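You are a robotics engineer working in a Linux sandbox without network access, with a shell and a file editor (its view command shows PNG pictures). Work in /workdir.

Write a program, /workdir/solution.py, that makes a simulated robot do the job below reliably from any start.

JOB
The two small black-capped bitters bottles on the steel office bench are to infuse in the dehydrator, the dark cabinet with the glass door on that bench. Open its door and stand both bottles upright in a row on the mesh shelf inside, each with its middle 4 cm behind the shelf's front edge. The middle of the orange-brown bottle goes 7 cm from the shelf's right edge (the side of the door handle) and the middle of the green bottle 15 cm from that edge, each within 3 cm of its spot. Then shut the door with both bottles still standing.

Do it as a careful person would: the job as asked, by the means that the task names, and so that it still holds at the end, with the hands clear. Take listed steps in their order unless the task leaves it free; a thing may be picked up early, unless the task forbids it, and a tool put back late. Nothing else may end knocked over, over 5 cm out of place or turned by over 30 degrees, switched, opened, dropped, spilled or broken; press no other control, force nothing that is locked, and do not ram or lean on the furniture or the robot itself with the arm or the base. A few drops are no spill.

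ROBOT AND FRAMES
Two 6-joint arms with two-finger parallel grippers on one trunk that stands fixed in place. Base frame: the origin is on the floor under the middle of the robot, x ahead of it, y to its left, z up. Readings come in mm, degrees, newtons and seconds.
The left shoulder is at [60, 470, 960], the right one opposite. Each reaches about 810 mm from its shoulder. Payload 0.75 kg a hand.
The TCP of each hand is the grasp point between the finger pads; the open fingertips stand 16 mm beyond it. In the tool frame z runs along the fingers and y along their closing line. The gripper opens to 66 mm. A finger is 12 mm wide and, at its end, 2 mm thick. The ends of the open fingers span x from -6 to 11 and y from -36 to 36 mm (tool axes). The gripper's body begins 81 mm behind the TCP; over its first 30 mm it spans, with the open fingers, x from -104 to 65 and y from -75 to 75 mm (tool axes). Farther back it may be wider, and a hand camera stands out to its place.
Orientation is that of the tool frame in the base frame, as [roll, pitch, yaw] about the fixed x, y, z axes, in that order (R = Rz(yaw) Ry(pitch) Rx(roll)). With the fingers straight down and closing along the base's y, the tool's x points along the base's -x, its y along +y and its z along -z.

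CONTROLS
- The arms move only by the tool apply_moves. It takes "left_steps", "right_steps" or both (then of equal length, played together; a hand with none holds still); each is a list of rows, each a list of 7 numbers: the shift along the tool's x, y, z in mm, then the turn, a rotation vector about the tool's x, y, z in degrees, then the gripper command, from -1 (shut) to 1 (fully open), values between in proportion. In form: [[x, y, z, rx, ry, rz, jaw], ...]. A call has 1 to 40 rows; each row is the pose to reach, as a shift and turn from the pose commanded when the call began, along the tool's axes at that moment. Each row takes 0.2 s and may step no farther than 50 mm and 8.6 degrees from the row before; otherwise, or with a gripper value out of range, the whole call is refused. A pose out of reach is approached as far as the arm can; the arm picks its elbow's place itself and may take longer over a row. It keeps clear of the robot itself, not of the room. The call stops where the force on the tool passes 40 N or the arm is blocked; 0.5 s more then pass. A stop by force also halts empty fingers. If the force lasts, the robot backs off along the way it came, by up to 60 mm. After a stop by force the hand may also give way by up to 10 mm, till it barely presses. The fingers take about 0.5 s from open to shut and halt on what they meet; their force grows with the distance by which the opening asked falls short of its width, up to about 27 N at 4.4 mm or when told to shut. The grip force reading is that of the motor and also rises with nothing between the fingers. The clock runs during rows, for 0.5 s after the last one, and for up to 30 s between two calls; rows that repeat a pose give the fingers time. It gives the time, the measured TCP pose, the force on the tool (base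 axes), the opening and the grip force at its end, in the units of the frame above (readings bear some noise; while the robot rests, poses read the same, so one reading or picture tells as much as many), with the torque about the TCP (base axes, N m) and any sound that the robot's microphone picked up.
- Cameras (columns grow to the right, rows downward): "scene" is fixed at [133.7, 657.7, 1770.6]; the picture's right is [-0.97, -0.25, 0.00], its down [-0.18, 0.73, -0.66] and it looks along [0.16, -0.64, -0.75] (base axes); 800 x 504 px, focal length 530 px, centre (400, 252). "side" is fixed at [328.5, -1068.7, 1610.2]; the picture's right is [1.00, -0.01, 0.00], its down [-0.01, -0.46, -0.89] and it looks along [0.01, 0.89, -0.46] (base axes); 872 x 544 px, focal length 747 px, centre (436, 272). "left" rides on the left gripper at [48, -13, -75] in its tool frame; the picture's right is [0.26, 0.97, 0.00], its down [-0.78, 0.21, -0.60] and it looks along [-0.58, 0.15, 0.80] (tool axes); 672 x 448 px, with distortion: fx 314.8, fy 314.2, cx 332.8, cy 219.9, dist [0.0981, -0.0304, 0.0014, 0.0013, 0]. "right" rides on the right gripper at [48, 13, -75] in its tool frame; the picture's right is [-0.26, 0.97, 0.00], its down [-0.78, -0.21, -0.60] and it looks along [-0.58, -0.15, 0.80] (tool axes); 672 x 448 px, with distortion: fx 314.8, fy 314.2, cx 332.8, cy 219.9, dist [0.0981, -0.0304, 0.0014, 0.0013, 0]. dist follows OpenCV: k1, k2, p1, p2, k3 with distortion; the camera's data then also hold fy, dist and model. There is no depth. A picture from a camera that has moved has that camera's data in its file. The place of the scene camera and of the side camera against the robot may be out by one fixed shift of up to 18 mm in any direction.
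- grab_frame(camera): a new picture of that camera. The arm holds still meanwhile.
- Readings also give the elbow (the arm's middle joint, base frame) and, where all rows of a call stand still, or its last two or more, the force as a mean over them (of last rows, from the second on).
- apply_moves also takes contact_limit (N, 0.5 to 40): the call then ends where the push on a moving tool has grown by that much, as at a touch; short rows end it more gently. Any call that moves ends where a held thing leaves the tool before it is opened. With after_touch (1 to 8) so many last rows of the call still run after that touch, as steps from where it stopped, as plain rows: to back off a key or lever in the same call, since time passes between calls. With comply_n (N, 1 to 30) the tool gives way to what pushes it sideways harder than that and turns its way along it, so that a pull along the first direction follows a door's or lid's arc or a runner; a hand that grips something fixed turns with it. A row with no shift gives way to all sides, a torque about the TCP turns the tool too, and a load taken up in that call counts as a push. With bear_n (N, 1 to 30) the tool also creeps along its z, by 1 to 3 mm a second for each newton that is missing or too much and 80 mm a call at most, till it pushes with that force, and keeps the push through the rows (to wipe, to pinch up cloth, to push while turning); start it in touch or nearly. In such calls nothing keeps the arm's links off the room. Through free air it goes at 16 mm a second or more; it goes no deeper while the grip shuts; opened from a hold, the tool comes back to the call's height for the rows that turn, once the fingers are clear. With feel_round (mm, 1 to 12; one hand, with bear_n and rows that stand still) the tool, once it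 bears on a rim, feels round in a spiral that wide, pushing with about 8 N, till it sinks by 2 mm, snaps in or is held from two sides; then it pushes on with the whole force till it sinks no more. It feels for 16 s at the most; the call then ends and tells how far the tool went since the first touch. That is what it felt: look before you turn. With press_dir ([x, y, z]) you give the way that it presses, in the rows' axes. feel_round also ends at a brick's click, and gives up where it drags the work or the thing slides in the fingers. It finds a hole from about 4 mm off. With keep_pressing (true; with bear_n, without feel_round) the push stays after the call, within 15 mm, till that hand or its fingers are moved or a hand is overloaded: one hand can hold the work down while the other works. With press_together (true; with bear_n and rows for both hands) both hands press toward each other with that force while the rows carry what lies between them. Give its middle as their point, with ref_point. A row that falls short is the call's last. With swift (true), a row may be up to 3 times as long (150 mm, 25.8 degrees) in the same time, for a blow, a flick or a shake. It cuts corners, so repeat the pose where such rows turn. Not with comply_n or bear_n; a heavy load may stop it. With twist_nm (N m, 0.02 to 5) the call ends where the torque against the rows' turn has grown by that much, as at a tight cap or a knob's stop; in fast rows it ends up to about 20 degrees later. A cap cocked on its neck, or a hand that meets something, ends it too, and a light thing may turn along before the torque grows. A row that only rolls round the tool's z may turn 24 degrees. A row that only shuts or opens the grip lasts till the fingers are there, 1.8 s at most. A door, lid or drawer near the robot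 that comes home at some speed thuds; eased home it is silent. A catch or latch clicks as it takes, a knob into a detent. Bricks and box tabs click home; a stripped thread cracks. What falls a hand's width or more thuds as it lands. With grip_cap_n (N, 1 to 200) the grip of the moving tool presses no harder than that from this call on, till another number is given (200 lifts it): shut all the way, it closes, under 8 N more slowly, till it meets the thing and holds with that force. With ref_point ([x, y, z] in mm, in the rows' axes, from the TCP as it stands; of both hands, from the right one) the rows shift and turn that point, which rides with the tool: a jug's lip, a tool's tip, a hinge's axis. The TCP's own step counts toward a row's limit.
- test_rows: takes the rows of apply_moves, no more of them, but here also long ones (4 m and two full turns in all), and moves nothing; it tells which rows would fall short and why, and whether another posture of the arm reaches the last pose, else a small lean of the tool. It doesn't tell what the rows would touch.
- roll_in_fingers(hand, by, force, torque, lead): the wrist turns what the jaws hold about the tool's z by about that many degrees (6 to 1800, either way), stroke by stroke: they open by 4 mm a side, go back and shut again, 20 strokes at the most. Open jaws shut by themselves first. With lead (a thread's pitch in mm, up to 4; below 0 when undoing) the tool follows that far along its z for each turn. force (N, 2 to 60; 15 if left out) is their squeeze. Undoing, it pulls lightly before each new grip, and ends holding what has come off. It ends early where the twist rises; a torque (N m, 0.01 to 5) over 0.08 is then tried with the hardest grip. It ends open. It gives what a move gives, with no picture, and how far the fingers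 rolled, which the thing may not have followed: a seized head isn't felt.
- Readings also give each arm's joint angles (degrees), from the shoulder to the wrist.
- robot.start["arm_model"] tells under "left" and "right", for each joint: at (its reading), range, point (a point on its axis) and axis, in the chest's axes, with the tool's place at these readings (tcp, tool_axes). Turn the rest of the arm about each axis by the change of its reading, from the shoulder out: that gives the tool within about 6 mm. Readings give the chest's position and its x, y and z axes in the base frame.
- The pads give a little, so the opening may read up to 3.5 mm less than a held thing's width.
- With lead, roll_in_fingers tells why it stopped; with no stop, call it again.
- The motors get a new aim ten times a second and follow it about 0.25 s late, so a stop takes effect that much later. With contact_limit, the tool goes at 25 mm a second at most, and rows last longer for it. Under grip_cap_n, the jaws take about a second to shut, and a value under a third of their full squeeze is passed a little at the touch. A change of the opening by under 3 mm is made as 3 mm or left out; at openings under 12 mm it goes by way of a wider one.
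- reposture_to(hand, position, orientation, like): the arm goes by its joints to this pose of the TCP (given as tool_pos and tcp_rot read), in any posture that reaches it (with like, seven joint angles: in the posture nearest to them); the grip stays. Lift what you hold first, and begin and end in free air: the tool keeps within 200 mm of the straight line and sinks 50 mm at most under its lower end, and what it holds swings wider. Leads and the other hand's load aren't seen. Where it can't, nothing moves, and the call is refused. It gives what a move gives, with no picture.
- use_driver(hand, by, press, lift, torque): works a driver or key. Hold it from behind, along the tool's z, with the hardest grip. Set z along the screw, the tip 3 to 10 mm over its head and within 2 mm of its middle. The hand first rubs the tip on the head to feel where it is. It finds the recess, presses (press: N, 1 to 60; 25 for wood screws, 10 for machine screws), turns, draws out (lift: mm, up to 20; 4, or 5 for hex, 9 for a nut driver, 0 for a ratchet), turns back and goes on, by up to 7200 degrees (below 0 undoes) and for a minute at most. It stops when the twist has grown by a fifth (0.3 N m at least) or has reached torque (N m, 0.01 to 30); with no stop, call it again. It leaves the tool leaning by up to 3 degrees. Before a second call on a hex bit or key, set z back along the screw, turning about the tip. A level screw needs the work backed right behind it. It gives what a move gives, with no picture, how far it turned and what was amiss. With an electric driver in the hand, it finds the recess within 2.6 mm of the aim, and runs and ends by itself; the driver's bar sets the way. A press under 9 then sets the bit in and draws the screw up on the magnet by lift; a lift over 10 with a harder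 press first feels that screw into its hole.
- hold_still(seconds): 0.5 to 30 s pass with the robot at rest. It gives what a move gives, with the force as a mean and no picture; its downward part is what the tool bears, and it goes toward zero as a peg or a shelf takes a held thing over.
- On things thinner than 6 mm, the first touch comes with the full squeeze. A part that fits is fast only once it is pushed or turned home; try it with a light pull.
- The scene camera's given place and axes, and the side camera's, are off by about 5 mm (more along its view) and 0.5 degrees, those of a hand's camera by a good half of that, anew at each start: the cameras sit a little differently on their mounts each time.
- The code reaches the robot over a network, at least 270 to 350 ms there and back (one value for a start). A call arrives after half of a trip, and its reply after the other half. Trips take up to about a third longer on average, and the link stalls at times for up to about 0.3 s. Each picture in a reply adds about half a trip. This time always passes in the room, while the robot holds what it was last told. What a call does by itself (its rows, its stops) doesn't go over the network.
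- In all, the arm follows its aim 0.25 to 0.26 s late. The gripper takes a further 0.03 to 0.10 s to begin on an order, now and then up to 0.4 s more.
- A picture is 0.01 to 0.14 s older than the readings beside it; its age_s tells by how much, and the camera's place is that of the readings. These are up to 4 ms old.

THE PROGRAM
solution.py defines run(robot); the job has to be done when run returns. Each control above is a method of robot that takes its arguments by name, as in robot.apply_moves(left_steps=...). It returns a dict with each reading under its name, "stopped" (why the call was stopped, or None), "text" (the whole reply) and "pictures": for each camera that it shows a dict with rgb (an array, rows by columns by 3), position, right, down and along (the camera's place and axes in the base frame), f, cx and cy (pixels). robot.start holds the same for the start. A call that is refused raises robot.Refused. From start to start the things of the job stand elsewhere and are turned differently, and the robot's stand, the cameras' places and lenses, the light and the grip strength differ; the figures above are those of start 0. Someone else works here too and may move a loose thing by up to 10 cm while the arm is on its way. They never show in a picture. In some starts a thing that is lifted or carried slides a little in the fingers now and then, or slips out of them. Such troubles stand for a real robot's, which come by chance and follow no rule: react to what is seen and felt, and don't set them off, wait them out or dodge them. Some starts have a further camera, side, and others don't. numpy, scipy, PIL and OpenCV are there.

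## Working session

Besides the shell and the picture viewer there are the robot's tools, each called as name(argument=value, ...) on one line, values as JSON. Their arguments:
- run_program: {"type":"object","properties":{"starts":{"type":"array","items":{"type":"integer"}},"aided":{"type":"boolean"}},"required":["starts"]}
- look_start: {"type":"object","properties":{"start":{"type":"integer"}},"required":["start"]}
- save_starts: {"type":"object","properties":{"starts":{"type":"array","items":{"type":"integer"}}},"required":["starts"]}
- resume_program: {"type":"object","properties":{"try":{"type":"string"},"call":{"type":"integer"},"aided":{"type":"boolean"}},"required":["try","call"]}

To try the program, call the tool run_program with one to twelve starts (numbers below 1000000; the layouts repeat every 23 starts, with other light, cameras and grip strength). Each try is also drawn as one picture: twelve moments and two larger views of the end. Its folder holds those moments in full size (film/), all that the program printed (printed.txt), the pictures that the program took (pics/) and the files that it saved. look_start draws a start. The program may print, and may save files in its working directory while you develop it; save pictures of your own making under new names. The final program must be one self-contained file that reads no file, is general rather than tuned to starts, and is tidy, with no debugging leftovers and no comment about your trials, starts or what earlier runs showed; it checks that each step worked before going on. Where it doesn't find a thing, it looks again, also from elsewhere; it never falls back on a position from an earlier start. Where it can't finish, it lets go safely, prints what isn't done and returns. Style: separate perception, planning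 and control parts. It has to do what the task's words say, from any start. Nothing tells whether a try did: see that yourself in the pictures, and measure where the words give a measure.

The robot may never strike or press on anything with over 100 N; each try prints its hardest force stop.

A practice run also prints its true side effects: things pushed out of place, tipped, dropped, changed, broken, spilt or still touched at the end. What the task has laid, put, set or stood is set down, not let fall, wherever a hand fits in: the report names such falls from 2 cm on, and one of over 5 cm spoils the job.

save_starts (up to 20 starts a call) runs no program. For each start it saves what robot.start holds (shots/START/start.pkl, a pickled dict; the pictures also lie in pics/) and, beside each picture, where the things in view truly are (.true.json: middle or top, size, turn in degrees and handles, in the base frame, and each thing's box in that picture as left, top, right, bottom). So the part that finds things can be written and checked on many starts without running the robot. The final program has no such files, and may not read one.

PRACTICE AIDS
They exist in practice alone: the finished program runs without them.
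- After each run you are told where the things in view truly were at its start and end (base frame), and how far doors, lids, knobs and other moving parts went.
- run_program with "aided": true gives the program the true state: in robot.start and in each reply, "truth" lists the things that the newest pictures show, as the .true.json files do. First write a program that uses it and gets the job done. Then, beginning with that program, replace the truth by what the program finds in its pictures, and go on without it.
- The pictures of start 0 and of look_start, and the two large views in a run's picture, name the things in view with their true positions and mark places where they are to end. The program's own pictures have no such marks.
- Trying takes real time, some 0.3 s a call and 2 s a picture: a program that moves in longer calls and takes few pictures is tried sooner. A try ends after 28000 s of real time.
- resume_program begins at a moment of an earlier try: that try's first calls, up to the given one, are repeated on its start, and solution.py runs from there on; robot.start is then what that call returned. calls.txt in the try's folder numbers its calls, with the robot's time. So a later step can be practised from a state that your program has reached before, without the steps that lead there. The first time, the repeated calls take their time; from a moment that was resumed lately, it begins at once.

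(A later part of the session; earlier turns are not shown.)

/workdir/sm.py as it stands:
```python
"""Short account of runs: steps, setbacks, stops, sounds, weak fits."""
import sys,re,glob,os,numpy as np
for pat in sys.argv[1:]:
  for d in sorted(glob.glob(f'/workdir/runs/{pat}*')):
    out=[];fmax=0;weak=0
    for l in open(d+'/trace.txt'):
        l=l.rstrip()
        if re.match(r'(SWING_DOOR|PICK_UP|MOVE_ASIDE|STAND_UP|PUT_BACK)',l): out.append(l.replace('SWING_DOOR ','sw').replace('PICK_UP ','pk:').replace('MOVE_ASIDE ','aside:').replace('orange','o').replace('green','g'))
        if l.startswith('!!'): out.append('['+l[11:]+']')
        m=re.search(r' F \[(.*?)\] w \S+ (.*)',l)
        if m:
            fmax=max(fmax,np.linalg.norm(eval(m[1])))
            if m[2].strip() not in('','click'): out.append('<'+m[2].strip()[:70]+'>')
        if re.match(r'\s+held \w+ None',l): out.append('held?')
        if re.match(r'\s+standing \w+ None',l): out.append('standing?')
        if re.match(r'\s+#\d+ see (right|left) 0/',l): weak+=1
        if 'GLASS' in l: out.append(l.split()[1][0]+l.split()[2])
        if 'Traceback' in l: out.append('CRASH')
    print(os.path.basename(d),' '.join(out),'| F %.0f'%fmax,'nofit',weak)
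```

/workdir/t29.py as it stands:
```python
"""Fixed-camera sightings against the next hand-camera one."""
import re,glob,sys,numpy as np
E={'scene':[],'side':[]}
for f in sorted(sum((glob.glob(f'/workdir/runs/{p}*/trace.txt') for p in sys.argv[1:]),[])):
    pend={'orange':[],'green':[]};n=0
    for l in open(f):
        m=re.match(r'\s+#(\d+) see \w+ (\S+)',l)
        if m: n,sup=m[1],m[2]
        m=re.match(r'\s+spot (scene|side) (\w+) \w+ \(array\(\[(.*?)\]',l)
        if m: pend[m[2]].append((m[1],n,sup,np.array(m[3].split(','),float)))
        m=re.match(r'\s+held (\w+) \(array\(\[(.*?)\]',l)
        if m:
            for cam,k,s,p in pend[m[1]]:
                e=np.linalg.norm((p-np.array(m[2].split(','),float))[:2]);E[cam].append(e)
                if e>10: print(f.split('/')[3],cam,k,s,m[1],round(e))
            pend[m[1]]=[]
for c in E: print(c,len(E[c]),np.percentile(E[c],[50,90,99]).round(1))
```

run_program(starts=[2001,2002,2003,2004,2005,2006,2007,2008,2009,2010,2011,2014])

```text
start 2001: the program ran to its end; ended at 234 s after 112 calls; force stops 0; side effects: none; picture: runs/012_start2001/film.png
truly, at the start (base frame, mm): dehydrator door middle [539.0, -53.0, 1034.0], turned to 0.0 degrees (shut 0.0, open 105.0); orange bitters bottle middle [390.0, -260.0, 972.0], turned 90.0 degrees; celery bitters bottle middle [498.0, -264.0, 972.0], turned 11.0 degrees; dehydrator dry key middle [531.0, -150.0, 1195.0], slid to -0.0 (shut 0.0, open 4.0); tip cup middle [457.0, 430.0, 935.0], turned 170.0 degrees; two-unit coin middle [457.0, 446.0, 905.0], turned -137.0 degrees; fifty-cent coin middle [471.0, 422.0, 905.0], turned 63.0 degrees; orange slice middle [450.0, 600.0, 903.0], turned 90.0 degrees; orange slice middle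 [447.0, -20.0, 903.0], turned -114.0 degrees; coin counter switch middle [574.0, 300.0, 985.0], turned to -0.0 degrees (shut 0.0, open 44.0)
truly, at the end (base frame, mm): dehydrator door middle [539.0, -53.0, 1034.0], turned to 0.0 degrees (shut 0.0, open 105.0); orange bitters bottle middle [610.0, -138.0, 1036.0], turned 94.0 degrees; celery bitters bottle middle [610.0, -49.0, 1036.0], turned 13.0 degrees; dehydrator dry key middle [531.0, -150.0, 1195.0], slid to -0.0 (shut 0.0, open 4.0); tip cup middle [457.0, 430.0, 935.0], turned 170.0 degrees; two-unit coin middle [457.0, 446.0, 905.0], turned -137.0 degrees; fifty-cent coin middle [471.0, 422.0, 905.0], turned 63.0 degrees; orange slice middle [447.0, -20.0, 903.0], turned -114.0 degrees; orange slice middle [450.0, 600.0, 903.0], turned 90.0 degrees; coin counter switch middle [574.0, 300.0, 985.0], turned to -0.0 degrees (shut 0.0, open 44.0)
truly, parts that move: dehydrator door turns from 0 (shut) to 105 (open) degrees: 0 at the start, 0 to 69.3 on the way, 0 at the end; dehydrator dry key slides from 0 (shut) to 4 (open) mm: -0 at the start, -0 to -0 on the way, -0 at the end; coin counter switch turns from 0 (shut) to 44 (open) degrees: -0 at the start, -0 to -0 on the way, -0 at the end; dehydrator fan turns from 0 (shut) to 360 (open) degrees: 0 at the start, 0 to 0 on the way, 0 at the end; dehydrator tray slides from 0 (shut) to 220 (open) mm: 0 at the start, 0 to 0 on the way, 0 at the end
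Done: both bottles stand on their spots and the door is shut.
END {'orange': array([  73. , -253.7,   64.1]), 'green': array([  74.4, -163.6,   63.7])} calls 112 clock 233.3

start 2002: the program ran to its end; ended at 375 s after 185 calls; force stops 0; side effects: none; picture: runs/012_start2002/film.png
truly, at the start (base frame, mm): dehydrator door middle [489.0, -53.0, 1034.0], turned to 0.0 degrees (shut 0.0, open 105.0); orange bitters bottle middle [340.0, -224.0, 972.0], turned 90.0 degrees; celery bitters bottle middle [458.0, -239.0, 972.0], turned 99.0 degrees; dehydrator dry key middle [481.0, -150.0, 1195.0], slid to -0.0 (shut 0.0, open 4.0); tip cup middle [407.0, 466.0, 935.0], turned 170.0 degrees; one-unit coin middle [393.0, 458.0, 905.0], turned -46.0 degrees; two-unit coin middle [407.0, 482.0, 905.0], turned -137.0 degrees; fifty-cent coin middle [421.0, 458.0, 905.0], turned 63.0 degrees; orange slice middle [400.0, 600.0, 903.0], turned 90.0 degrees; orange slice middle [397.0, -20.0, 903.0], turned -114.0 degrees; coin counter switch middle [524.0, 300.0, 985.0], turned to -0.0 degrees (shut 0.0, open 44.0); date label printer print key middle [637.0, 680.0, 1014.0], slid to -0.0 (shut 0.0, open 4.0)
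truly, at the end (base frame, mm): dehydrator door middle [489.0, -53.0, 1034.0], turned to 0.0 degrees (shut 0.0, open 105.0); orange bitters bottle middle [562.0, -138.0, 1036.0], turned 97.0 degrees; celery bitters bottle middle [559.0, -50.0, 1036.0], turned 114.0 degrees; tip cup middle [407.0, 466.0, 935.0], turned 170.0 degrees; one-unit coin middle [393.0, 458.0, 905.0], turned -46.0 degrees; two-unit coin middle [407.0, 482.0, 905.0], turned -137.0 degrees; dehydrator dry key middle [481.0, -150.0, 1195.0], slid to -0.0 (shut 0.0, open 4.0); fifty-cent coin middle [421.0, 458.0, 905.0], turned 63.0 degrees; orange slice middle [400.0, 600.0, 903.0], turned 90.0 degrees; orange slice middle [397.0, -20.0, 903.0], turned -114.0 degrees; coin counter switch middle [524.0, 300.0, 985.0], turned to -0.0 degrees (shut 0.0, open 44.0); date label printer print key middle [637.0, 680.0, 1014.0], slid to -0.0 (shut 0.0, open 4.0)
truly, parts that move: dehydrator door turns from 0 (shut) to 105 (open) degrees: 0 at the start, 0 to 69.4 on the way, 0 at the end; dehydrator dry key slides from 0 (shut) to 4 (open) mm: -0 at the start, -0 to -0 on the way, -0 at the end; coin counter switch turns from 0 (shut) to 44 (open) degrees: -0 at the start, -0 to -0 on the way, -0 at the end; date label printer print key slides from 0 (shut) to 4 (open) mm: -0 at the start, -0 to -0 on the way, -0 at the end; dehydrator fan turns from 0 (shut) to 360 (open) degrees: 0 at the start, 0 to 0 on the way, 0 at the end; dehydrator tray slides from 0 (shut) to 220 (open) mm: 0 at the start, 0 to 0 on the way, 0 at the end
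Setback: the green bottle has slid in the fingers.
Setback: the orange bottle has slid in the fingers.
Done: both bottles stand on their spots and the door is shut.
END {'orange': array([  76.1, -253.9,   63.9]), 'green': array([  71.3, -165.2,   64.3])} calls 185 clock 374.9

start 2003: the program ran to its end; ended at 254 s after 115 calls; force stops 0; side effects: none; picture: runs/012_start2003/film.png
truly, at the start (base frame, mm): dehydrator door middle [489.0, -53.0, 1034.0], turned to 0.0 degrees (shut 0.0, open 105.0); orange bitters bottle middle [340.0, -259.0, 972.0], turned 90.0 degrees; celery bitters bottle middle [436.0, -270.0, 972.0], turned -84.0 degrees; dehydrator dry key middle [481.0, -150.0, 1195.0], slid to -0.0 (shut 0.0, open 4.0); tip cup middle [407.0, 431.0, 935.0], turned 170.0 degrees; one-unit coin middle [393.0, 423.0, 905.0], turned -46.0 degrees; two-unit coin middle [407.0, 447.0, 905.0], turned -137.0 degrees; fifty-cent coin middle [421.0, 423.0, 905.0], turned 63.0 degrees; orange slice middle [400.0, 600.0, 903.0], turned 90.0 degrees; coin counter switch middle [524.0, 300.0, 985.0], turned to -0.0 degrees (shut 0.0, open 44.0); orange slice middle [397.0, -20.0, 903.0], turned -114.0 degrees; date label printer print key middle [637.0, 680.0, 1014.0], slid to -0.0 (shut 0.0, open 4.0)
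truly, at the end (base frame, mm): dehydrator door middle [489.0, -53.0, 1034.0], turned to 0.0 degrees (shut 0.0, open 105.0); orange bitters bottle middle [561.0, -138.0, 1036.0], turned 90.0 degrees; drying mesh top [627.0, -50.0, 963.0], turned -90.0 degrees; celery bitters bottle middle [564.0, -50.0, 1036.0], turned -82.0 degrees; tip cup middle [407.0, 431.0, 935.0], turned 170.0 degrees; one-unit coin middle [393.0, 423.0, 905.0], turned -46.0 degrees; two-unit coin middle [407.0, 447.0, 905.0], turned -137.0 degrees; dehydrator dry key middle [481.0, -150.0, 1195.0], slid to -0.0 (shut 0.0, open 4.0); fifty-cent coin middle [421.0, 423.0, 905.0], turned 63.0 degrees; orange slice middle [400.0, 600.0, 903.0], turned 90.0 degrees; orange slice middle [397.0, -20.0, 903.0], turned -114.0 degrees; coin counter switch middle [524.0, 300.0, 985.0], turned to -0.0 degrees (shut 0.0, open 44.0); date label printer print key middle [637.0, 680.0, 1014.0], slid to -0.0 (shut 0.0, open 4.0)
truly, parts that move: dehydrator door turns from 0 (shut) to 105 (open) degrees: 0 at the start, 0 to 70.1 on the way, 0 at the end; dehydrator dry key slides from 0 (shut) to 4 (open) mm: -0 at the start, -0 to -0 on the way, -0 at the end; coin counter switch turns from 0 (shut) to 44 (open) degrees: -0 at the start, -0 to -0 on the way, -0 at the end; date label printer print key slides from 0 (shut) to 4 (open) mm: -0 at the start, -0 to -0 on the way, -0 at the end; dehydrator tray slides from 0 (shut) to 220 (open) mm: 0 at the start, 0 to 0 on the way, 0 at the end; dehydrator fan turns from 0 (shut) to 360 (open) degrees: 0 at the start, 0 to 0 on the way, 0 at the end
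Done: both bottles stand on their spots and the door is shut.
END {'orange': array([  74.3, -253.3,   63.8]), 'green': array([  76.1, -165.7,   64. ])} calls 115 clock 253.1

start 2004: the program ran to its end; ended at 240 s after 110 calls; force stops 0; side effects: none; picture: runs/012_start2004/film.png
truly, at the start (base frame, mm): dehydrator door middle [539.0, -3.0, 1034.0], turned to 0.0 degrees (shut 0.0, open 105.0); orange bitters bottle middle [381.0, -253.0, 972.0], turned 177.0 degrees; celery bitters bottle middle [499.0, -218.0, 972.0], turned 85.0 degrees; dehydrator dry key middle [531.0, -100.0, 1195.0], slid to -0.0 (shut 0.0, open 4.0); orange slice middle [447.0, 30.0, 903.0], turned -114.0 degrees; coin counter switch middle [574.0, 350.0, 985.0], turned to -0.0 degrees (shut 0.0, open 44.0)
truly, at the end (base frame, mm): dehydrator door middle [539.0, -3.0, 1034.0], turned to 0.0 degrees (shut 0.0, open 105.0); orange bitters bottle middle [608.0, -87.0, 1036.0], turned 175.0 degrees; celery bitters bottle middle [611.0, 1.0, 1036.0], turned 88.0 degrees; dehydrator dry key middle [531.0, -100.0, 1195.0], slid to -0.0 (shut 0.0, open 4.0); tip cup middle [457.0, 468.0, 935.0], turned 170.0 degrees; orange slice middle [447.0, 30.0, 903.0], turned -114.0 degrees; orange slice middle [450.0, 650.0, 903.0], turned 90.0 degrees; coin counter switch middle [574.0, 350.0, 985.0], turned to -0.0 degrees (shut 0.0, open 44.0)
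truly, parts that move: dehydrator door turns from 0 (shut) to 105 (open) degrees: 0 at the start, 0 to 69.7 on the way, 0 at the end; dehydrator dry key slides from 0 (shut) to 4 (open) mm: -0 at the start, -0 to -0 on the way, -0 at the end; coin counter switch turns from 0 (shut) to 44 (open) degrees: -0 at the start, -0 to -0 on the way, -0 at the end; dehydrator tray slides from 0 (shut) to 220 (open) mm: 0 at the start, 0 to 0 on the way, -0 at the end
Done: both bottles stand on their spots and the door is shut.
END {'orange': array([  74.1, -253.1,   63.4]), 'green': array([  75.3, -164.9,   63.9])} calls 110 clock 239.3

start 2005: the program ran to its end; ended at 300 s after 139 calls; force stops 0; side effects: none; picture: runs/012_start2005/film.png
truly, at the start (base frame, mm): dehydrator door middle [489.0, -52.0, 1034.0], turned to 0.0 degrees (shut 0.0, open 105.0); orange bitters bottle middle [325.0, -303.0, 972.0], turned 90.0 degrees; celery bitters bottle middle [432.0, -291.0, 972.0], turned -5.0 degrees; dehydrator dry key middle [481.0, -150.0, 1195.0], slid to -0.0 (shut 0.0, open 4.0); tip cup middle [407.0, 400.0, 935.0], turned 170.0 degrees; two-unit coin middle [407.0, 416.0, 905.0], turned -137.0 degrees; one-unit coin middle [393.0, 392.0, 905.0], turned -46.0 degrees; fifty-cent coin middle [421.0, 392.0, 905.0], turned 63.0 degrees; orange slice middle [400.0, 600.0, 903.0], turned 90.0 degrees; coin counter switch middle [523.0, 300.0, 985.0], turned to -0.0 degrees (shut 0.0, open 44.0); orange slice middle [397.0, -20.0, 903.0], turned -114.0 degrees; date label printer print key middle [637.0, 680.0, 1014.0], slid to -0.0 (shut 0.0, open 4.0)
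truly, at the end (base frame, mm): dehydrator door middle [489.0, -52.0, 1034.0], turned to 0.0 degrees (shut 0.0, open 105.0); orange bitters bottle middle [563.0, -135.0, 1036.0], turned 94.0 degrees; drying mesh top [627.0, -50.0, 963.0], turned -90.0 degrees; celery bitters bottle middle [562.0, -48.0, 1036.0], turned -3.0 degrees; tip cup middle [407.0, 400.0, 935.0], turned 170.0 degrees; dehydrator dry key middle [481.0, -150.0, 1195.0], slid to -0.0 (shut 0.0, open 4.0); two-unit coin middle [407.0, 416.0, 905.0], turned -137.0 degrees; one-unit coin middle [393.0, 392.0, 905.0], turned -46.0 degrees; fifty-cent coin middle [421.0, 392.0, 905.0], turned 63.0 degrees; orange slice middle [400.0, 600.0, 903.0], turned 90.0 degrees; orange slice middle [397.0, -20.0, 903.0], turned -114.0 degrees; coin counter switch middle [523.0, 300.0, 985.0], turned to -0.0 degrees (shut 0.0, open 44.0); date label printer print key middle [637.0, 680.0, 1014.0], slid to -0.0 (shut 0.0, open 4.0)
truly, parts that move: dehydrator door turns from 0 (shut) to 105 (open) degrees: 0 at the start, 0 to 69.2 on the way, 0 at the end; dehydrator dry key slides from 0 (shut) to 4 (open) mm: -0 at the start, -0 to -0 on the way, -0 at the end; coin counter switch turns from 0 (shut) to 44 (open) degrees: -0 at the start, -0 to -0 on the way, -0 at the end; date label printer print key slides from 0 (shut) to 4 (open) mm: -0 at the start, -0 to -0 on the way, -0 at the end; dehydrator fan turns from 0 (shut) to 360 (open) degrees: 0 at the start, 0 to 0 on the way, 0 at the end; dehydrator tray slides from 0 (shut) to 220 (open) mm: 0 at the start, 0 to 0 on the way, 0 at the end
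Setback: the green bottle has slid in the fingers.
Done: both bottles stand on their spots and the door is shut.
END {'orange': array([  74.2, -251.2,   64.6]), 'green': array([  74.3, -164.3,   64.2])} calls 139 clock 299.7

start 2006: the program ran to its end; ended at 364 s after 189 calls; force stops 0; side effects: none; picture: runs/012_start2006/film.png
truly, at the start (base frame, mm): dehydrator door middle [539.0, -3.0, 1034.0], turned to 0.0 degrees (shut 0.0, open 105.0); orange bitters bottle middle [395.0, -237.0, 972.0], turned -180.0 degrees; celery bitters bottle middle [510.0, -259.0, 972.0], turned 9.0 degrees; dehydrator dry key middle [531.0, -100.0, 1195.0], slid to -0.0 (shut 0.0, open 4.0); tip cup middle [457.0, 480.0, 935.0], turned 170.0 degrees; two-unit coin middle [457.0, 496.0, 905.0], turned -137.0 degrees; fifty-cent coin middle [471.0, 472.0, 905.0], turned 63.0 degrees; coin counter switch middle [574.0, 350.0, 985.0], turned to -0.0 degrees (shut 0.0, open 44.0); orange slice middle [450.0, 650.0, 903.0], turned 90.0 degrees; orange slice middle [447.0, 30.0, 903.0], turned -114.0 degrees
truly, at the end (base frame, mm): dehydrator door middle [539.0, -3.0, 1034.0], turned to 0.0 degrees (shut 0.0, open 105.0); orange bitters bottle middle [605.0, -88.0, 1036.0], turned -178.0 degrees; celery bitters bottle middle [610.0, 0.0, 1036.0], turned 18.0 degrees; tip cup middle [457.0, 480.0, 935.0], turned 170.0 degrees; dehydrator dry key middle [531.0, -100.0, 1195.0], slid to -0.0 (shut 0.0, open 4.0); two-unit coin middle [457.0, 496.0, 905.0], turned -137.0 degrees; fifty-cent coin middle [471.0, 472.0, 905.0], turned 63.0 degrees; orange slice middle [447.0, 30.0, 903.0], turned -114.0 degrees; coin counter switch middle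 [574.0, 350.0, 985.0], turned to -0.0 degrees (shut 0.0, open 44.0); orange slice middle [450.0, 650.0, 903.0], turned 90.0 degrees
truly, parts that move: dehydrator door turns from 0 (shut) to 105 (open) degrees: 0 at the start, 0 to 64.4 on the way, 0 at the end; dehydrator dry key slides from 0 (shut) to 4 (open) mm: -0 at the start, -0 to -0 on the way, -0 at the end; coin counter switch turns from 0 (shut) to 44 (open) degrees: -0 at the start, -0 to -0 on the way, -0 at the end; dehydrator fan turns from 0 (shut) to 360 (open) degrees: 0 at the start, 0 to 0 on the way, 0 at the end; dehydrator tray slides from 0 (shut) to 220 (open) mm: 0 at the start, 0 to 0 on the way, 0 at the end
Setback: the orange bottle has slid in the fingers.
Setback: there is no room for the bottle as it hangs now.
Done: both bottles stand on their spots and the door is shut.
END {'orange': array([  65.1, -253.7,   64.7]), 'green': array([  73.4, -164.8,   63.7])} calls 189 clock 363.3

start 2007: the program ran to its end; ended at 404 s after 188 calls; force stops 0; side effects: none; picture: runs/012_start2007/film.png
truly, at the start (base frame, mm): dehydrator door middle [521.0, -171.0, 1034.0], turned to 0.0 degrees (shut 0.0, open 105.0); orange bitters bottle middle [283.0, -175.0, 972.0], turned 141.0 degrees; celery bitters bottle middle [357.0, -284.0, 972.0], turned -141.0 degrees; dehydrator dry key middle [446.0, -234.0, 1195.0], slid to -0.0 (shut 0.0, open 4.0); orange slice middle [479.0, -83.0, 903.0], turned -159.0 degrees; dehydrator tray middle [638.0, -285.0, 963.0], slid to 0.0 (shut 0.0, open 220.0)
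truly, at the end (base frame, mm): dehydrator door middle [521.0, -171.0, 1034.0], turned to 0.0 degrees (shut 0.0, open 105.0); orange bitters bottle middle [510.0, -283.0, 1036.0], turned 111.0 degrees; dehydrator dry key middle [446.0, -234.0, 1195.0], slid to -0.0 (shut 0.0, open 4.0); orange slice middle [479.0, -83.0, 903.0], turned -159.0 degrees; dehydrator tray middle [638.0, -285.0, 963.0], slid to 0.0 (shut 0.0, open 220.0)
truly, parts that move: dehydrator door turns from 0 (shut) to 105 (open) degrees: 0 at the start, 0 to 65.2 on the way, 0 at the end; dehydrator dry key slides from 0 (shut) to 4 (open) mm: -0 at the start, -0 to -0 on the way, -0 at the end; dehydrator tray slides from 0 (shut) to 220 (open) mm: 0 at the start, 0 to 0 on the way, 0 at the end; coin counter switch turns from 0 (shut) to 44 (open) degrees: -0 at the start, -0 to -0 on the way, -0 at the end; dehydrator fan turns from 0 (shut) to 360 (open) degrees: 0 at the start, 0 to 0 on the way, 0 at the end
Done: both bottles stand on their spots and the door is shut.
END {'orange': array([  77.9, -254.4,   63.2]), 'green': array([  72.7, -166.7,   64.2])} calls 188 clock 403.4

start 2008: the program ran to its end; ended at 244 s after 109 calls; force stops 0; side effects: none; picture: runs/012_start2008/film.png
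truly, at the start (base frame, mm): dehydrator door middle [489.0, -53.0, 1034.0], turned to 0.0 degrees (shut 0.0, open 105.0); orange bitters bottle middle [340.0, -266.0, 972.0], turned 90.0 degrees; celery bitters bottle middle [443.0, -298.0, 972.0], turned 85.0 degrees; dehydrator dry key middle [481.0, -150.0, 1195.0], slid to -0.0 (shut 0.0, open 4.0); tip cup middle [407.0, 424.0, 935.0], turned 170.0 degrees; one-unit coin middle [393.0, 416.0, 905.0], turned -46.0 degrees; two-unit coin middle [407.0, 440.0, 905.0], turned -137.0 degrees; fifty-cent coin middle [421.0, 416.0, 905.0], turned 63.0 degrees; orange slice middle [400.0, 600.0, 903.0], turned 90.0 degrees; coin counter switch middle [524.0, 300.0, 985.0], turned to -0.0 degrees (shut 0.0, open 44.0); orange slice middle [397.0, -20.0, 903.0], turned -114.0 degrees; date label printer print key middle [637.0, 680.0, 1014.0], slid to -0.0 (shut 0.0, open 4.0)
truly, at the end (base frame, mm): dehydrator door middle [489.0, -53.0, 1034.0], turned to -0.0 degrees (shut 0.0, open 105.0); orange bitters bottle middle [559.0, -135.0, 1036.0], turned 90.0 degrees; celery bitters bottle middle [560.0, -47.0, 1036.0], turned 90.0 degrees; tip cup middle [407.0, 424.0, 935.0], turned 170.0 degrees; one-unit coin middle [393.0, 416.0, 905.0], turned -46.0 degrees; two-unit coin middle [407.0, 440.0, 905.0], turned -137.0 degrees; dehydrator dry key middle [481.0, -150.0, 1195.0], slid to -0.0 (shut 0.0, open 4.0); fifty-cent coin middle [421.0, 416.0, 905.0], turned 63.0 degrees; orange slice middle [400.0, 600.0, 903.0], turned 90.0 degrees; orange slice middle [397.0, -20.0, 903.0], turned -114.0 degrees; coin counter switch middle [524.0, 300.0, 985.0], turned to -0.0 degrees (shut 0.0, open 44.0); date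 label printer print key middle [637.0, 680.0, 1014.0], slid to -0.0 (shut 0.0, open 4.0)
truly, parts that move: dehydrator door turns from 0 (shut) to 105 (open) degrees: 0 at the start, 0 to 69.8 on the way, -0 at the end; dehydrator dry key slides from 0 (shut) to 4 (open) mm: -0 at the start, -0 to -0 on the way, -0 at the end; coin counter switch turns from 0 (shut) to 44 (open) degrees: -0 at the start, -0 to -0 on the way, -0 at the end; date label printer print key slides from 0 (shut) to 4 (open) mm: -0 at the start, -0 to -0 on the way, -0 at the end; dehydrator tray slides from 0 (shut) to 220 (open) mm: 0 at the start, 0 to 0.1 on the way, 0.1 at the end
Done: both bottles stand on their spots and the door is shut.
END {'orange': array([  72.2, -250.8,   64.1]), 'green': array([  70.2, -163.3,   64.7])} calls 109 clock 242.9

start 2009: the program ran to its end; ended at 290 s after 140 calls; force stops 0; side effects: none; picture: runs/012_start2009/film.png
truly, at the start (base frame, mm): dehydrator door middle [489.0, -52.0, 1034.0], turned to 0.0 degrees (shut 0.0, open 105.0); orange bitters bottle middle [335.0, -252.0, 972.0], turned -177.0 degrees; celery bitters bottle middle [422.0, -284.0, 972.0], turned -3.0 degrees; dehydrator dry key middle [481.0, -150.0, 1195.0], slid to -0.0 (shut 0.0, open 4.0); tip cup middle [407.0, 416.0, 935.0], turned 170.0 degrees; one-unit coin middle [393.0, 408.0, 905.0], turned -46.0 degrees; two-unit coin middle [407.0, 432.0, 905.0], turned -137.0 degrees; fifty-cent coin middle [421.0, 408.0, 905.0], turned 63.0 degrees; orange slice middle [400.0, 600.0, 903.0], turned 90.0 degrees; coin counter switch middle [523.0, 300.0, 985.0], turned to -0.0 degrees (shut 0.0, open 44.0); orange slice middle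 [397.0, -20.0, 903.0], turned -114.0 degrees; date label printer print key middle [637.0, 680.0, 1014.0], slid to -0.0 (shut 0.0, open 4.0)
truly, at the end (base frame, mm): dehydrator door middle [489.0, -52.0, 1034.0], turned to 0.0 degrees (shut 0.0, open 105.0); orange bitters bottle middle [559.0, -135.0, 1036.0], turned -175.0 degrees; celery bitters bottle middle [559.0, -48.0, 1036.0], turned 8.0 degrees; tip cup middle [407.0, 416.0, 935.0], turned 170.0 degrees; one-unit coin middle [393.0, 408.0, 905.0], turned -46.0 degrees; dehydrator dry key middle [481.0, -150.0, 1195.0], slid to -0.0 (shut 0.0, open 4.0); two-unit coin middle [407.0, 432.0, 905.0], turned -137.0 degrees; fifty-cent coin middle [421.0, 408.0, 905.0], turned 63.0 degrees; orange slice middle [400.0, 600.0, 903.0], turned 90.0 degrees; orange slice middle [397.0, -20.0, 903.0], turned -114.0 degrees; coin counter switch middle [523.0, 300.0, 985.0], turned to -0.0 degrees (shut 0.0, open 44.0); date label printer print key middle [637.0, 680.0, 1014.0], slid to -0.0 (shut 0.0, open 4.0)
truly, parts that move: dehydrator door turns from 0 (shut) to 105 (open) degrees: 0 at the start, 0 to 69.5 on the way, 0 at the end; dehydrator dry key slides from 0 (shut) to 4 (open) mm: -0 at the start, -0 to -0 on the way, -0 at the end; coin counter switch turns from 0 (shut) to 44 (open) degrees: -0 at the start, -0 to -0 on the way, -0 at the end; date label printer print key slides from 0 (shut) to 4 (open) mm: -0 at the start, -0 to -0 on the way, -0 at the end; dehydrator tray slides from 0 (shut) to 220 (open) mm: 0 at the start, 0 to 0 on the way, 0 at the end; dehydrator fan turns from 0 (shut) to 360 (open) degrees: 0 at the start, 0 to 0 on the way, 0 at the end
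Setback: the green bottle has slid in the fingers.
Done: both bottles stand on their spots and the door is shut.
END {'orange': array([  70.5, -251. ,   64.4]), 'green': array([  71.2, -163.9,   64.3])} calls 140 clock 289.7

start 2010: the program ran to its end; ended at 251 s after 110 calls; force stops 0; side effects: none; picture: runs/012_start2010/film.png
truly, at the start (base frame, mm): dehydrator door middle [539.0, -3.0, 1034.0], turned to 0.0 degrees (shut 0.0, open 105.0); orange bitters bottle middle [390.0, -214.0, 972.0], turned 90.0 degrees; celery bitters bottle middle [480.0, -219.0, 972.0], turned 90.0 degrees; dehydrator dry key middle [531.0, -100.0, 1195.0], slid to -0.0 (shut 0.0, open 4.0); orange slice middle [447.0, 30.0, 903.0], turned -114.0 degrees; coin counter switch middle [574.0, 350.0, 985.0], turned to -0.0 degrees (shut 0.0, open 44.0)
truly, at the end (base frame, mm): dehydrator door middle [539.0, -3.0, 1034.0], turned to 0.0 degrees (shut 0.0, open 105.0); orange bitters bottle middle [610.0, -89.0, 1036.0], turned 90.0 degrees; celery bitters bottle middle [609.0, 1.0, 1036.0], turned 95.0 degrees; dehydrator dry key middle [531.0, -100.0, 1195.0], slid to -0.0 (shut 0.0, open 4.0); tip cup middle [457.0, 476.0, 935.0], turned 170.0 degrees; orange slice middle [447.0, 30.0, 903.0], turned -114.0 degrees; orange slice middle [450.0, 650.0, 903.0], turned 90.0 degrees; coin counter switch middle [574.0, 350.0, 985.0], turned to -0.0 degrees (shut 0.0, open 44.0)
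truly, parts that move: dehydrator door turns from 0 (shut) to 105 (open) degrees: 0 at the start, 0 to 70 on the way, 0 at the end; dehydrator dry key slides from 0 (shut) to 4 (open) mm: -0 at the start, -0 to -0 on the way, -0 at the end; coin counter switch turns from 0 (shut) to 44 (open) degrees: -0 at the start, -0 to -0 on the way, -0 at the end; dehydrator tray slides from 0 (shut) to 220 (open) mm: 0 at the start, 0 to 0 on the way, 0 at the end
Done: both bottles stand on their spots and the door is shut.
END {'orange': array([  76. , -254.7,   63.5]), 'green': array([  75.1, -164.1,   63.5])} calls 110 clock 249.8

start 2011: the program ran to its end; ended at 348 s after 165 calls; force stops 0; side effects: none; picture: runs/012_start2011/film.png
truly, at the start (base frame, mm): dehydrator door middle [489.0, -103.0, 1034.0], turned to 0.0 degrees (shut 0.0, open 105.0); orange bitters bottle middle [340.0, -313.0, 972.0], turned 90.0 degrees; celery bitters bottle middle [456.0, -303.0, 972.0], turned -80.0 degrees; dehydrator dry key middle [481.0, -200.0, 1195.0], slid to -0.0 (shut 0.0, open 4.0); tip cup middle [407.0, 377.0, 935.0], turned 170.0 degrees; two-unit coin middle [407.0, 393.0, 905.0], turned -137.0 degrees; one-unit coin middle [393.0, 369.0, 905.0], turned -46.0 degrees; orange slice middle [400.0, 550.0, 903.0], turned 90.0 degrees; fifty-cent coin middle [421.0, 369.0, 905.0], turned 63.0 degrees; coin counter switch middle [524.0, 250.0, 985.0], turned to -0.0 degrees (shut 0.0, open 44.0); orange slice middle [397.0, -70.0, 903.0], turned -114.0 degrees; date label printer print key middle [637.0, 630.0, 1014.0], slid to -0.0 (shut 0.0, open 4.0)
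truly, at the end (base frame, mm): dehydrator door middle [489.0, -103.0, 1034.0], turned to 0.0 degrees (shut 0.0, open 105.0); orange bitters bottle middle [562.0, -189.0, 1036.0], turned 91.0 degrees; drying mesh top [627.0, -100.0, 963.0], turned -90.0 degrees; celery bitters bottle middle [563.0, -99.0, 1036.0], turned -74.0 degrees; dehydrator dry key middle [481.0, -200.0, 1195.0], slid to -0.0 (shut 0.0, open 4.0); tip cup middle [407.0, 377.0, 935.0], turned 170.0 degrees; orange slice middle [397.0, -70.0, 903.0], turned -114.0 degrees; two-unit coin middle [407.0, 393.0, 905.0], turned -137.0 degrees; one-unit coin middle [393.0, 369.0, 905.0], turned -46.0 degrees; orange slice middle [400.0, 550.0, 903.0], turned 90.0 degrees; fifty-cent coin middle [421.0, 369.0, 905.0], turned 63.0 degrees; coin counter switch middle [524.0, 250.0, 985.0], turned to -0.0 degrees (shut 0.0, open 44.0); date label printer print key middle [637.0, 630.0, 1014.0], slid to -0.0 (shut 0.0, open 4.0)
truly, parts that move: dehydrator door turns from 0 (shut) to 105 (open) degrees: 0 at the start, 0 to 69.8 on the way, 0 at the end; dehydrator dry key slides from 0 (shut) to 4 (open) mm: -0 at the start, -0 to -0 on the way, -0 at the end; coin counter switch turns from 0 (shut) to 44 (open) degrees: -0 at the start, -0 to -0 on the way, -0 at the end; date label printer print key slides from 0 (shut) to 4 (open) mm: -0 at the start, -0 to -0 on the way, -0 at the end; dehydrator fan turns from 0 (shut) to 360 (open) degrees: 0 at the start, 0 to 0 on the way, 0 at the end; dehydrator tray slides from 0 (shut) to 220 (open) mm: 0 at the start, 0 to 0 on the way, -0 at the end
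Setback: the orange bottle has slid in the fingers.
Setback: the green bottle has slid in the fingers.
Done: both bottles stand on their spots and the door is shut.
END {'orange': array([  70.8, -254.2,   64.8]), 'green': array([  74.4, -164.2,   63.8])} calls 165 clock 347.8

start 2014: the program ran to its end; ended at 313 s after 138 calls; force stops 0; side effects: none; picture: runs/012_start2014/film.png
truly, at the start (base frame, mm): dehydrator door middle [489.0, 147.0, 1034.0], turned to 0.0 degrees (shut 0.0, open 105.0); orange bitters bottle middle [332.0, -49.0, 972.0], turned 176.0 degrees; celery bitters bottle middle [448.0, -55.0, 972.0], turned 91.0 degrees; dehydrator dry key middle [481.0, 50.0, 1195.0], slid to -0.0 (shut 0.0, open 4.0); orange slice middle [397.0, 180.0, 903.0], turned -114.0 degrees; coin counter switch middle [524.0, 500.0, 985.0], turned to -0.0 degrees (shut 0.0, open 44.0)
truly, at the end (base frame, mm): dehydrator door middle [489.0, 147.0, 1034.0], turned to -0.0 degrees (shut 0.0, open 105.0); orange bitters bottle middle [563.0, 63.0, 1036.0], turned 176.0 degrees; celery bitters bottle middle [560.0, 153.0, 1036.0], turned 114.0 degrees; dehydrator dry key middle [481.0, 50.0, 1195.0], slid to -0.0 (shut 0.0, open 4.0); orange slice middle [397.0, 180.0, 903.0], turned -114.0 degrees
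truly, parts that move: dehydrator door turns from 0 (shut) to 105 (open) degrees: 0 at the start, 0 to 100.7 on the way, -0 at the end; dehydrator dry key slides from 0 (shut) to 4 (open) mm: -0 at the start, -0 to -0 on the way, -0 at the end; coin counter switch turns from 0 (shut) to 44 (open) degrees: -0 at the start, -0 to -0 on the way, -0 at the end; dehydrator tray slides from 0 (shut) to 220 (open) mm: 0 at the start, 0 to 0 on the way, 0 at the end; dehydrator fan turns from 0 (shut) to 360 (open) degrees: 0 at the start, 0 to 0 on the way, 0 at the end
Done: both bottles stand on their spots and the door is shut.
END {'orange': array([  75.3, -252.8,   64.6]), 'green': array([  72.3, -162.9,   64.3])} calls 138 clock 312.7
```

```bash
cd /workdir && python sm.py 012; python t29.py 012
```

```text
012_start2001 sw70 pk:o pk:g sw0 o0.63 g0.55 | F 13 nofit 23
012_start2002 aside:o pk:o aside:g pk:g [the green bottle has slid in the fingers] PUT_BACK aside:g pk:g sw70 pk:o [the orange bottle has slid in the fingers] PUT_BACK pk:o pk:g sw0 o0.68 g0.53 | F 4 nofit 31
012_start2003 sw70 pk:o pk:g sw0 o0.82 g0.61 | F 9 nofit 20
012_start2004 sw70 pk:o pk:g sw0 o0.67 g0.52 | F 12 nofit 20
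012_start2005 sw70 pk:o pk:g [the green bottle has slid in the fingers] PUT_BACK pk:g sw0 o0.83 g0.52 | F 4 nofit 25
012_start2006 sw65 pk:o [the orange bottle has slid in the fingers] PUT_BACK pk:o pk:g [there is no room for the bottle as it hangs now] PUT_BACK pk:g sw0 o0.66 g0.51 | F 9 nofit 44
012_start2007 aside:o pk:o aside:g pk:g sw65 sw65 pk:o pk:g sw0 sw0 o0.8 g0.59 | F 27 nofit 19
012_start2008 sw70 pk:o pk:g sw0 o0.83 g0.58 | F 13 nofit 21
012_start2009 sw70 pk:o pk:g [the green bottle has slid in the fingers] PUT_BACK pk:g sw0 o0.82 g0.59 | F 10 nofit 27
012_start2010 sw70 pk:o pk:g sw0 o0.43 g0.38 | F 13 nofit 18
012_start2011 aside:g pk:g sw70 pk:o [the orange bottle has slid in the fingers] PUT_BACK pk:o pk:g [the green bottle has slid in the fingers] PUT_BACK pk:g sw0 o0.81 g0.48 | F 9 nofit 31
012_start2014 aside:g pk:g sw100 pk:o pk:g sw0 o0.82 g0.46 | F 34 nofit 21
012_start2006 side 16 155/246 orange 10
scene 100 [2.5 4.7 7.6]
side 17 [2.8 8.3 9.9]
```

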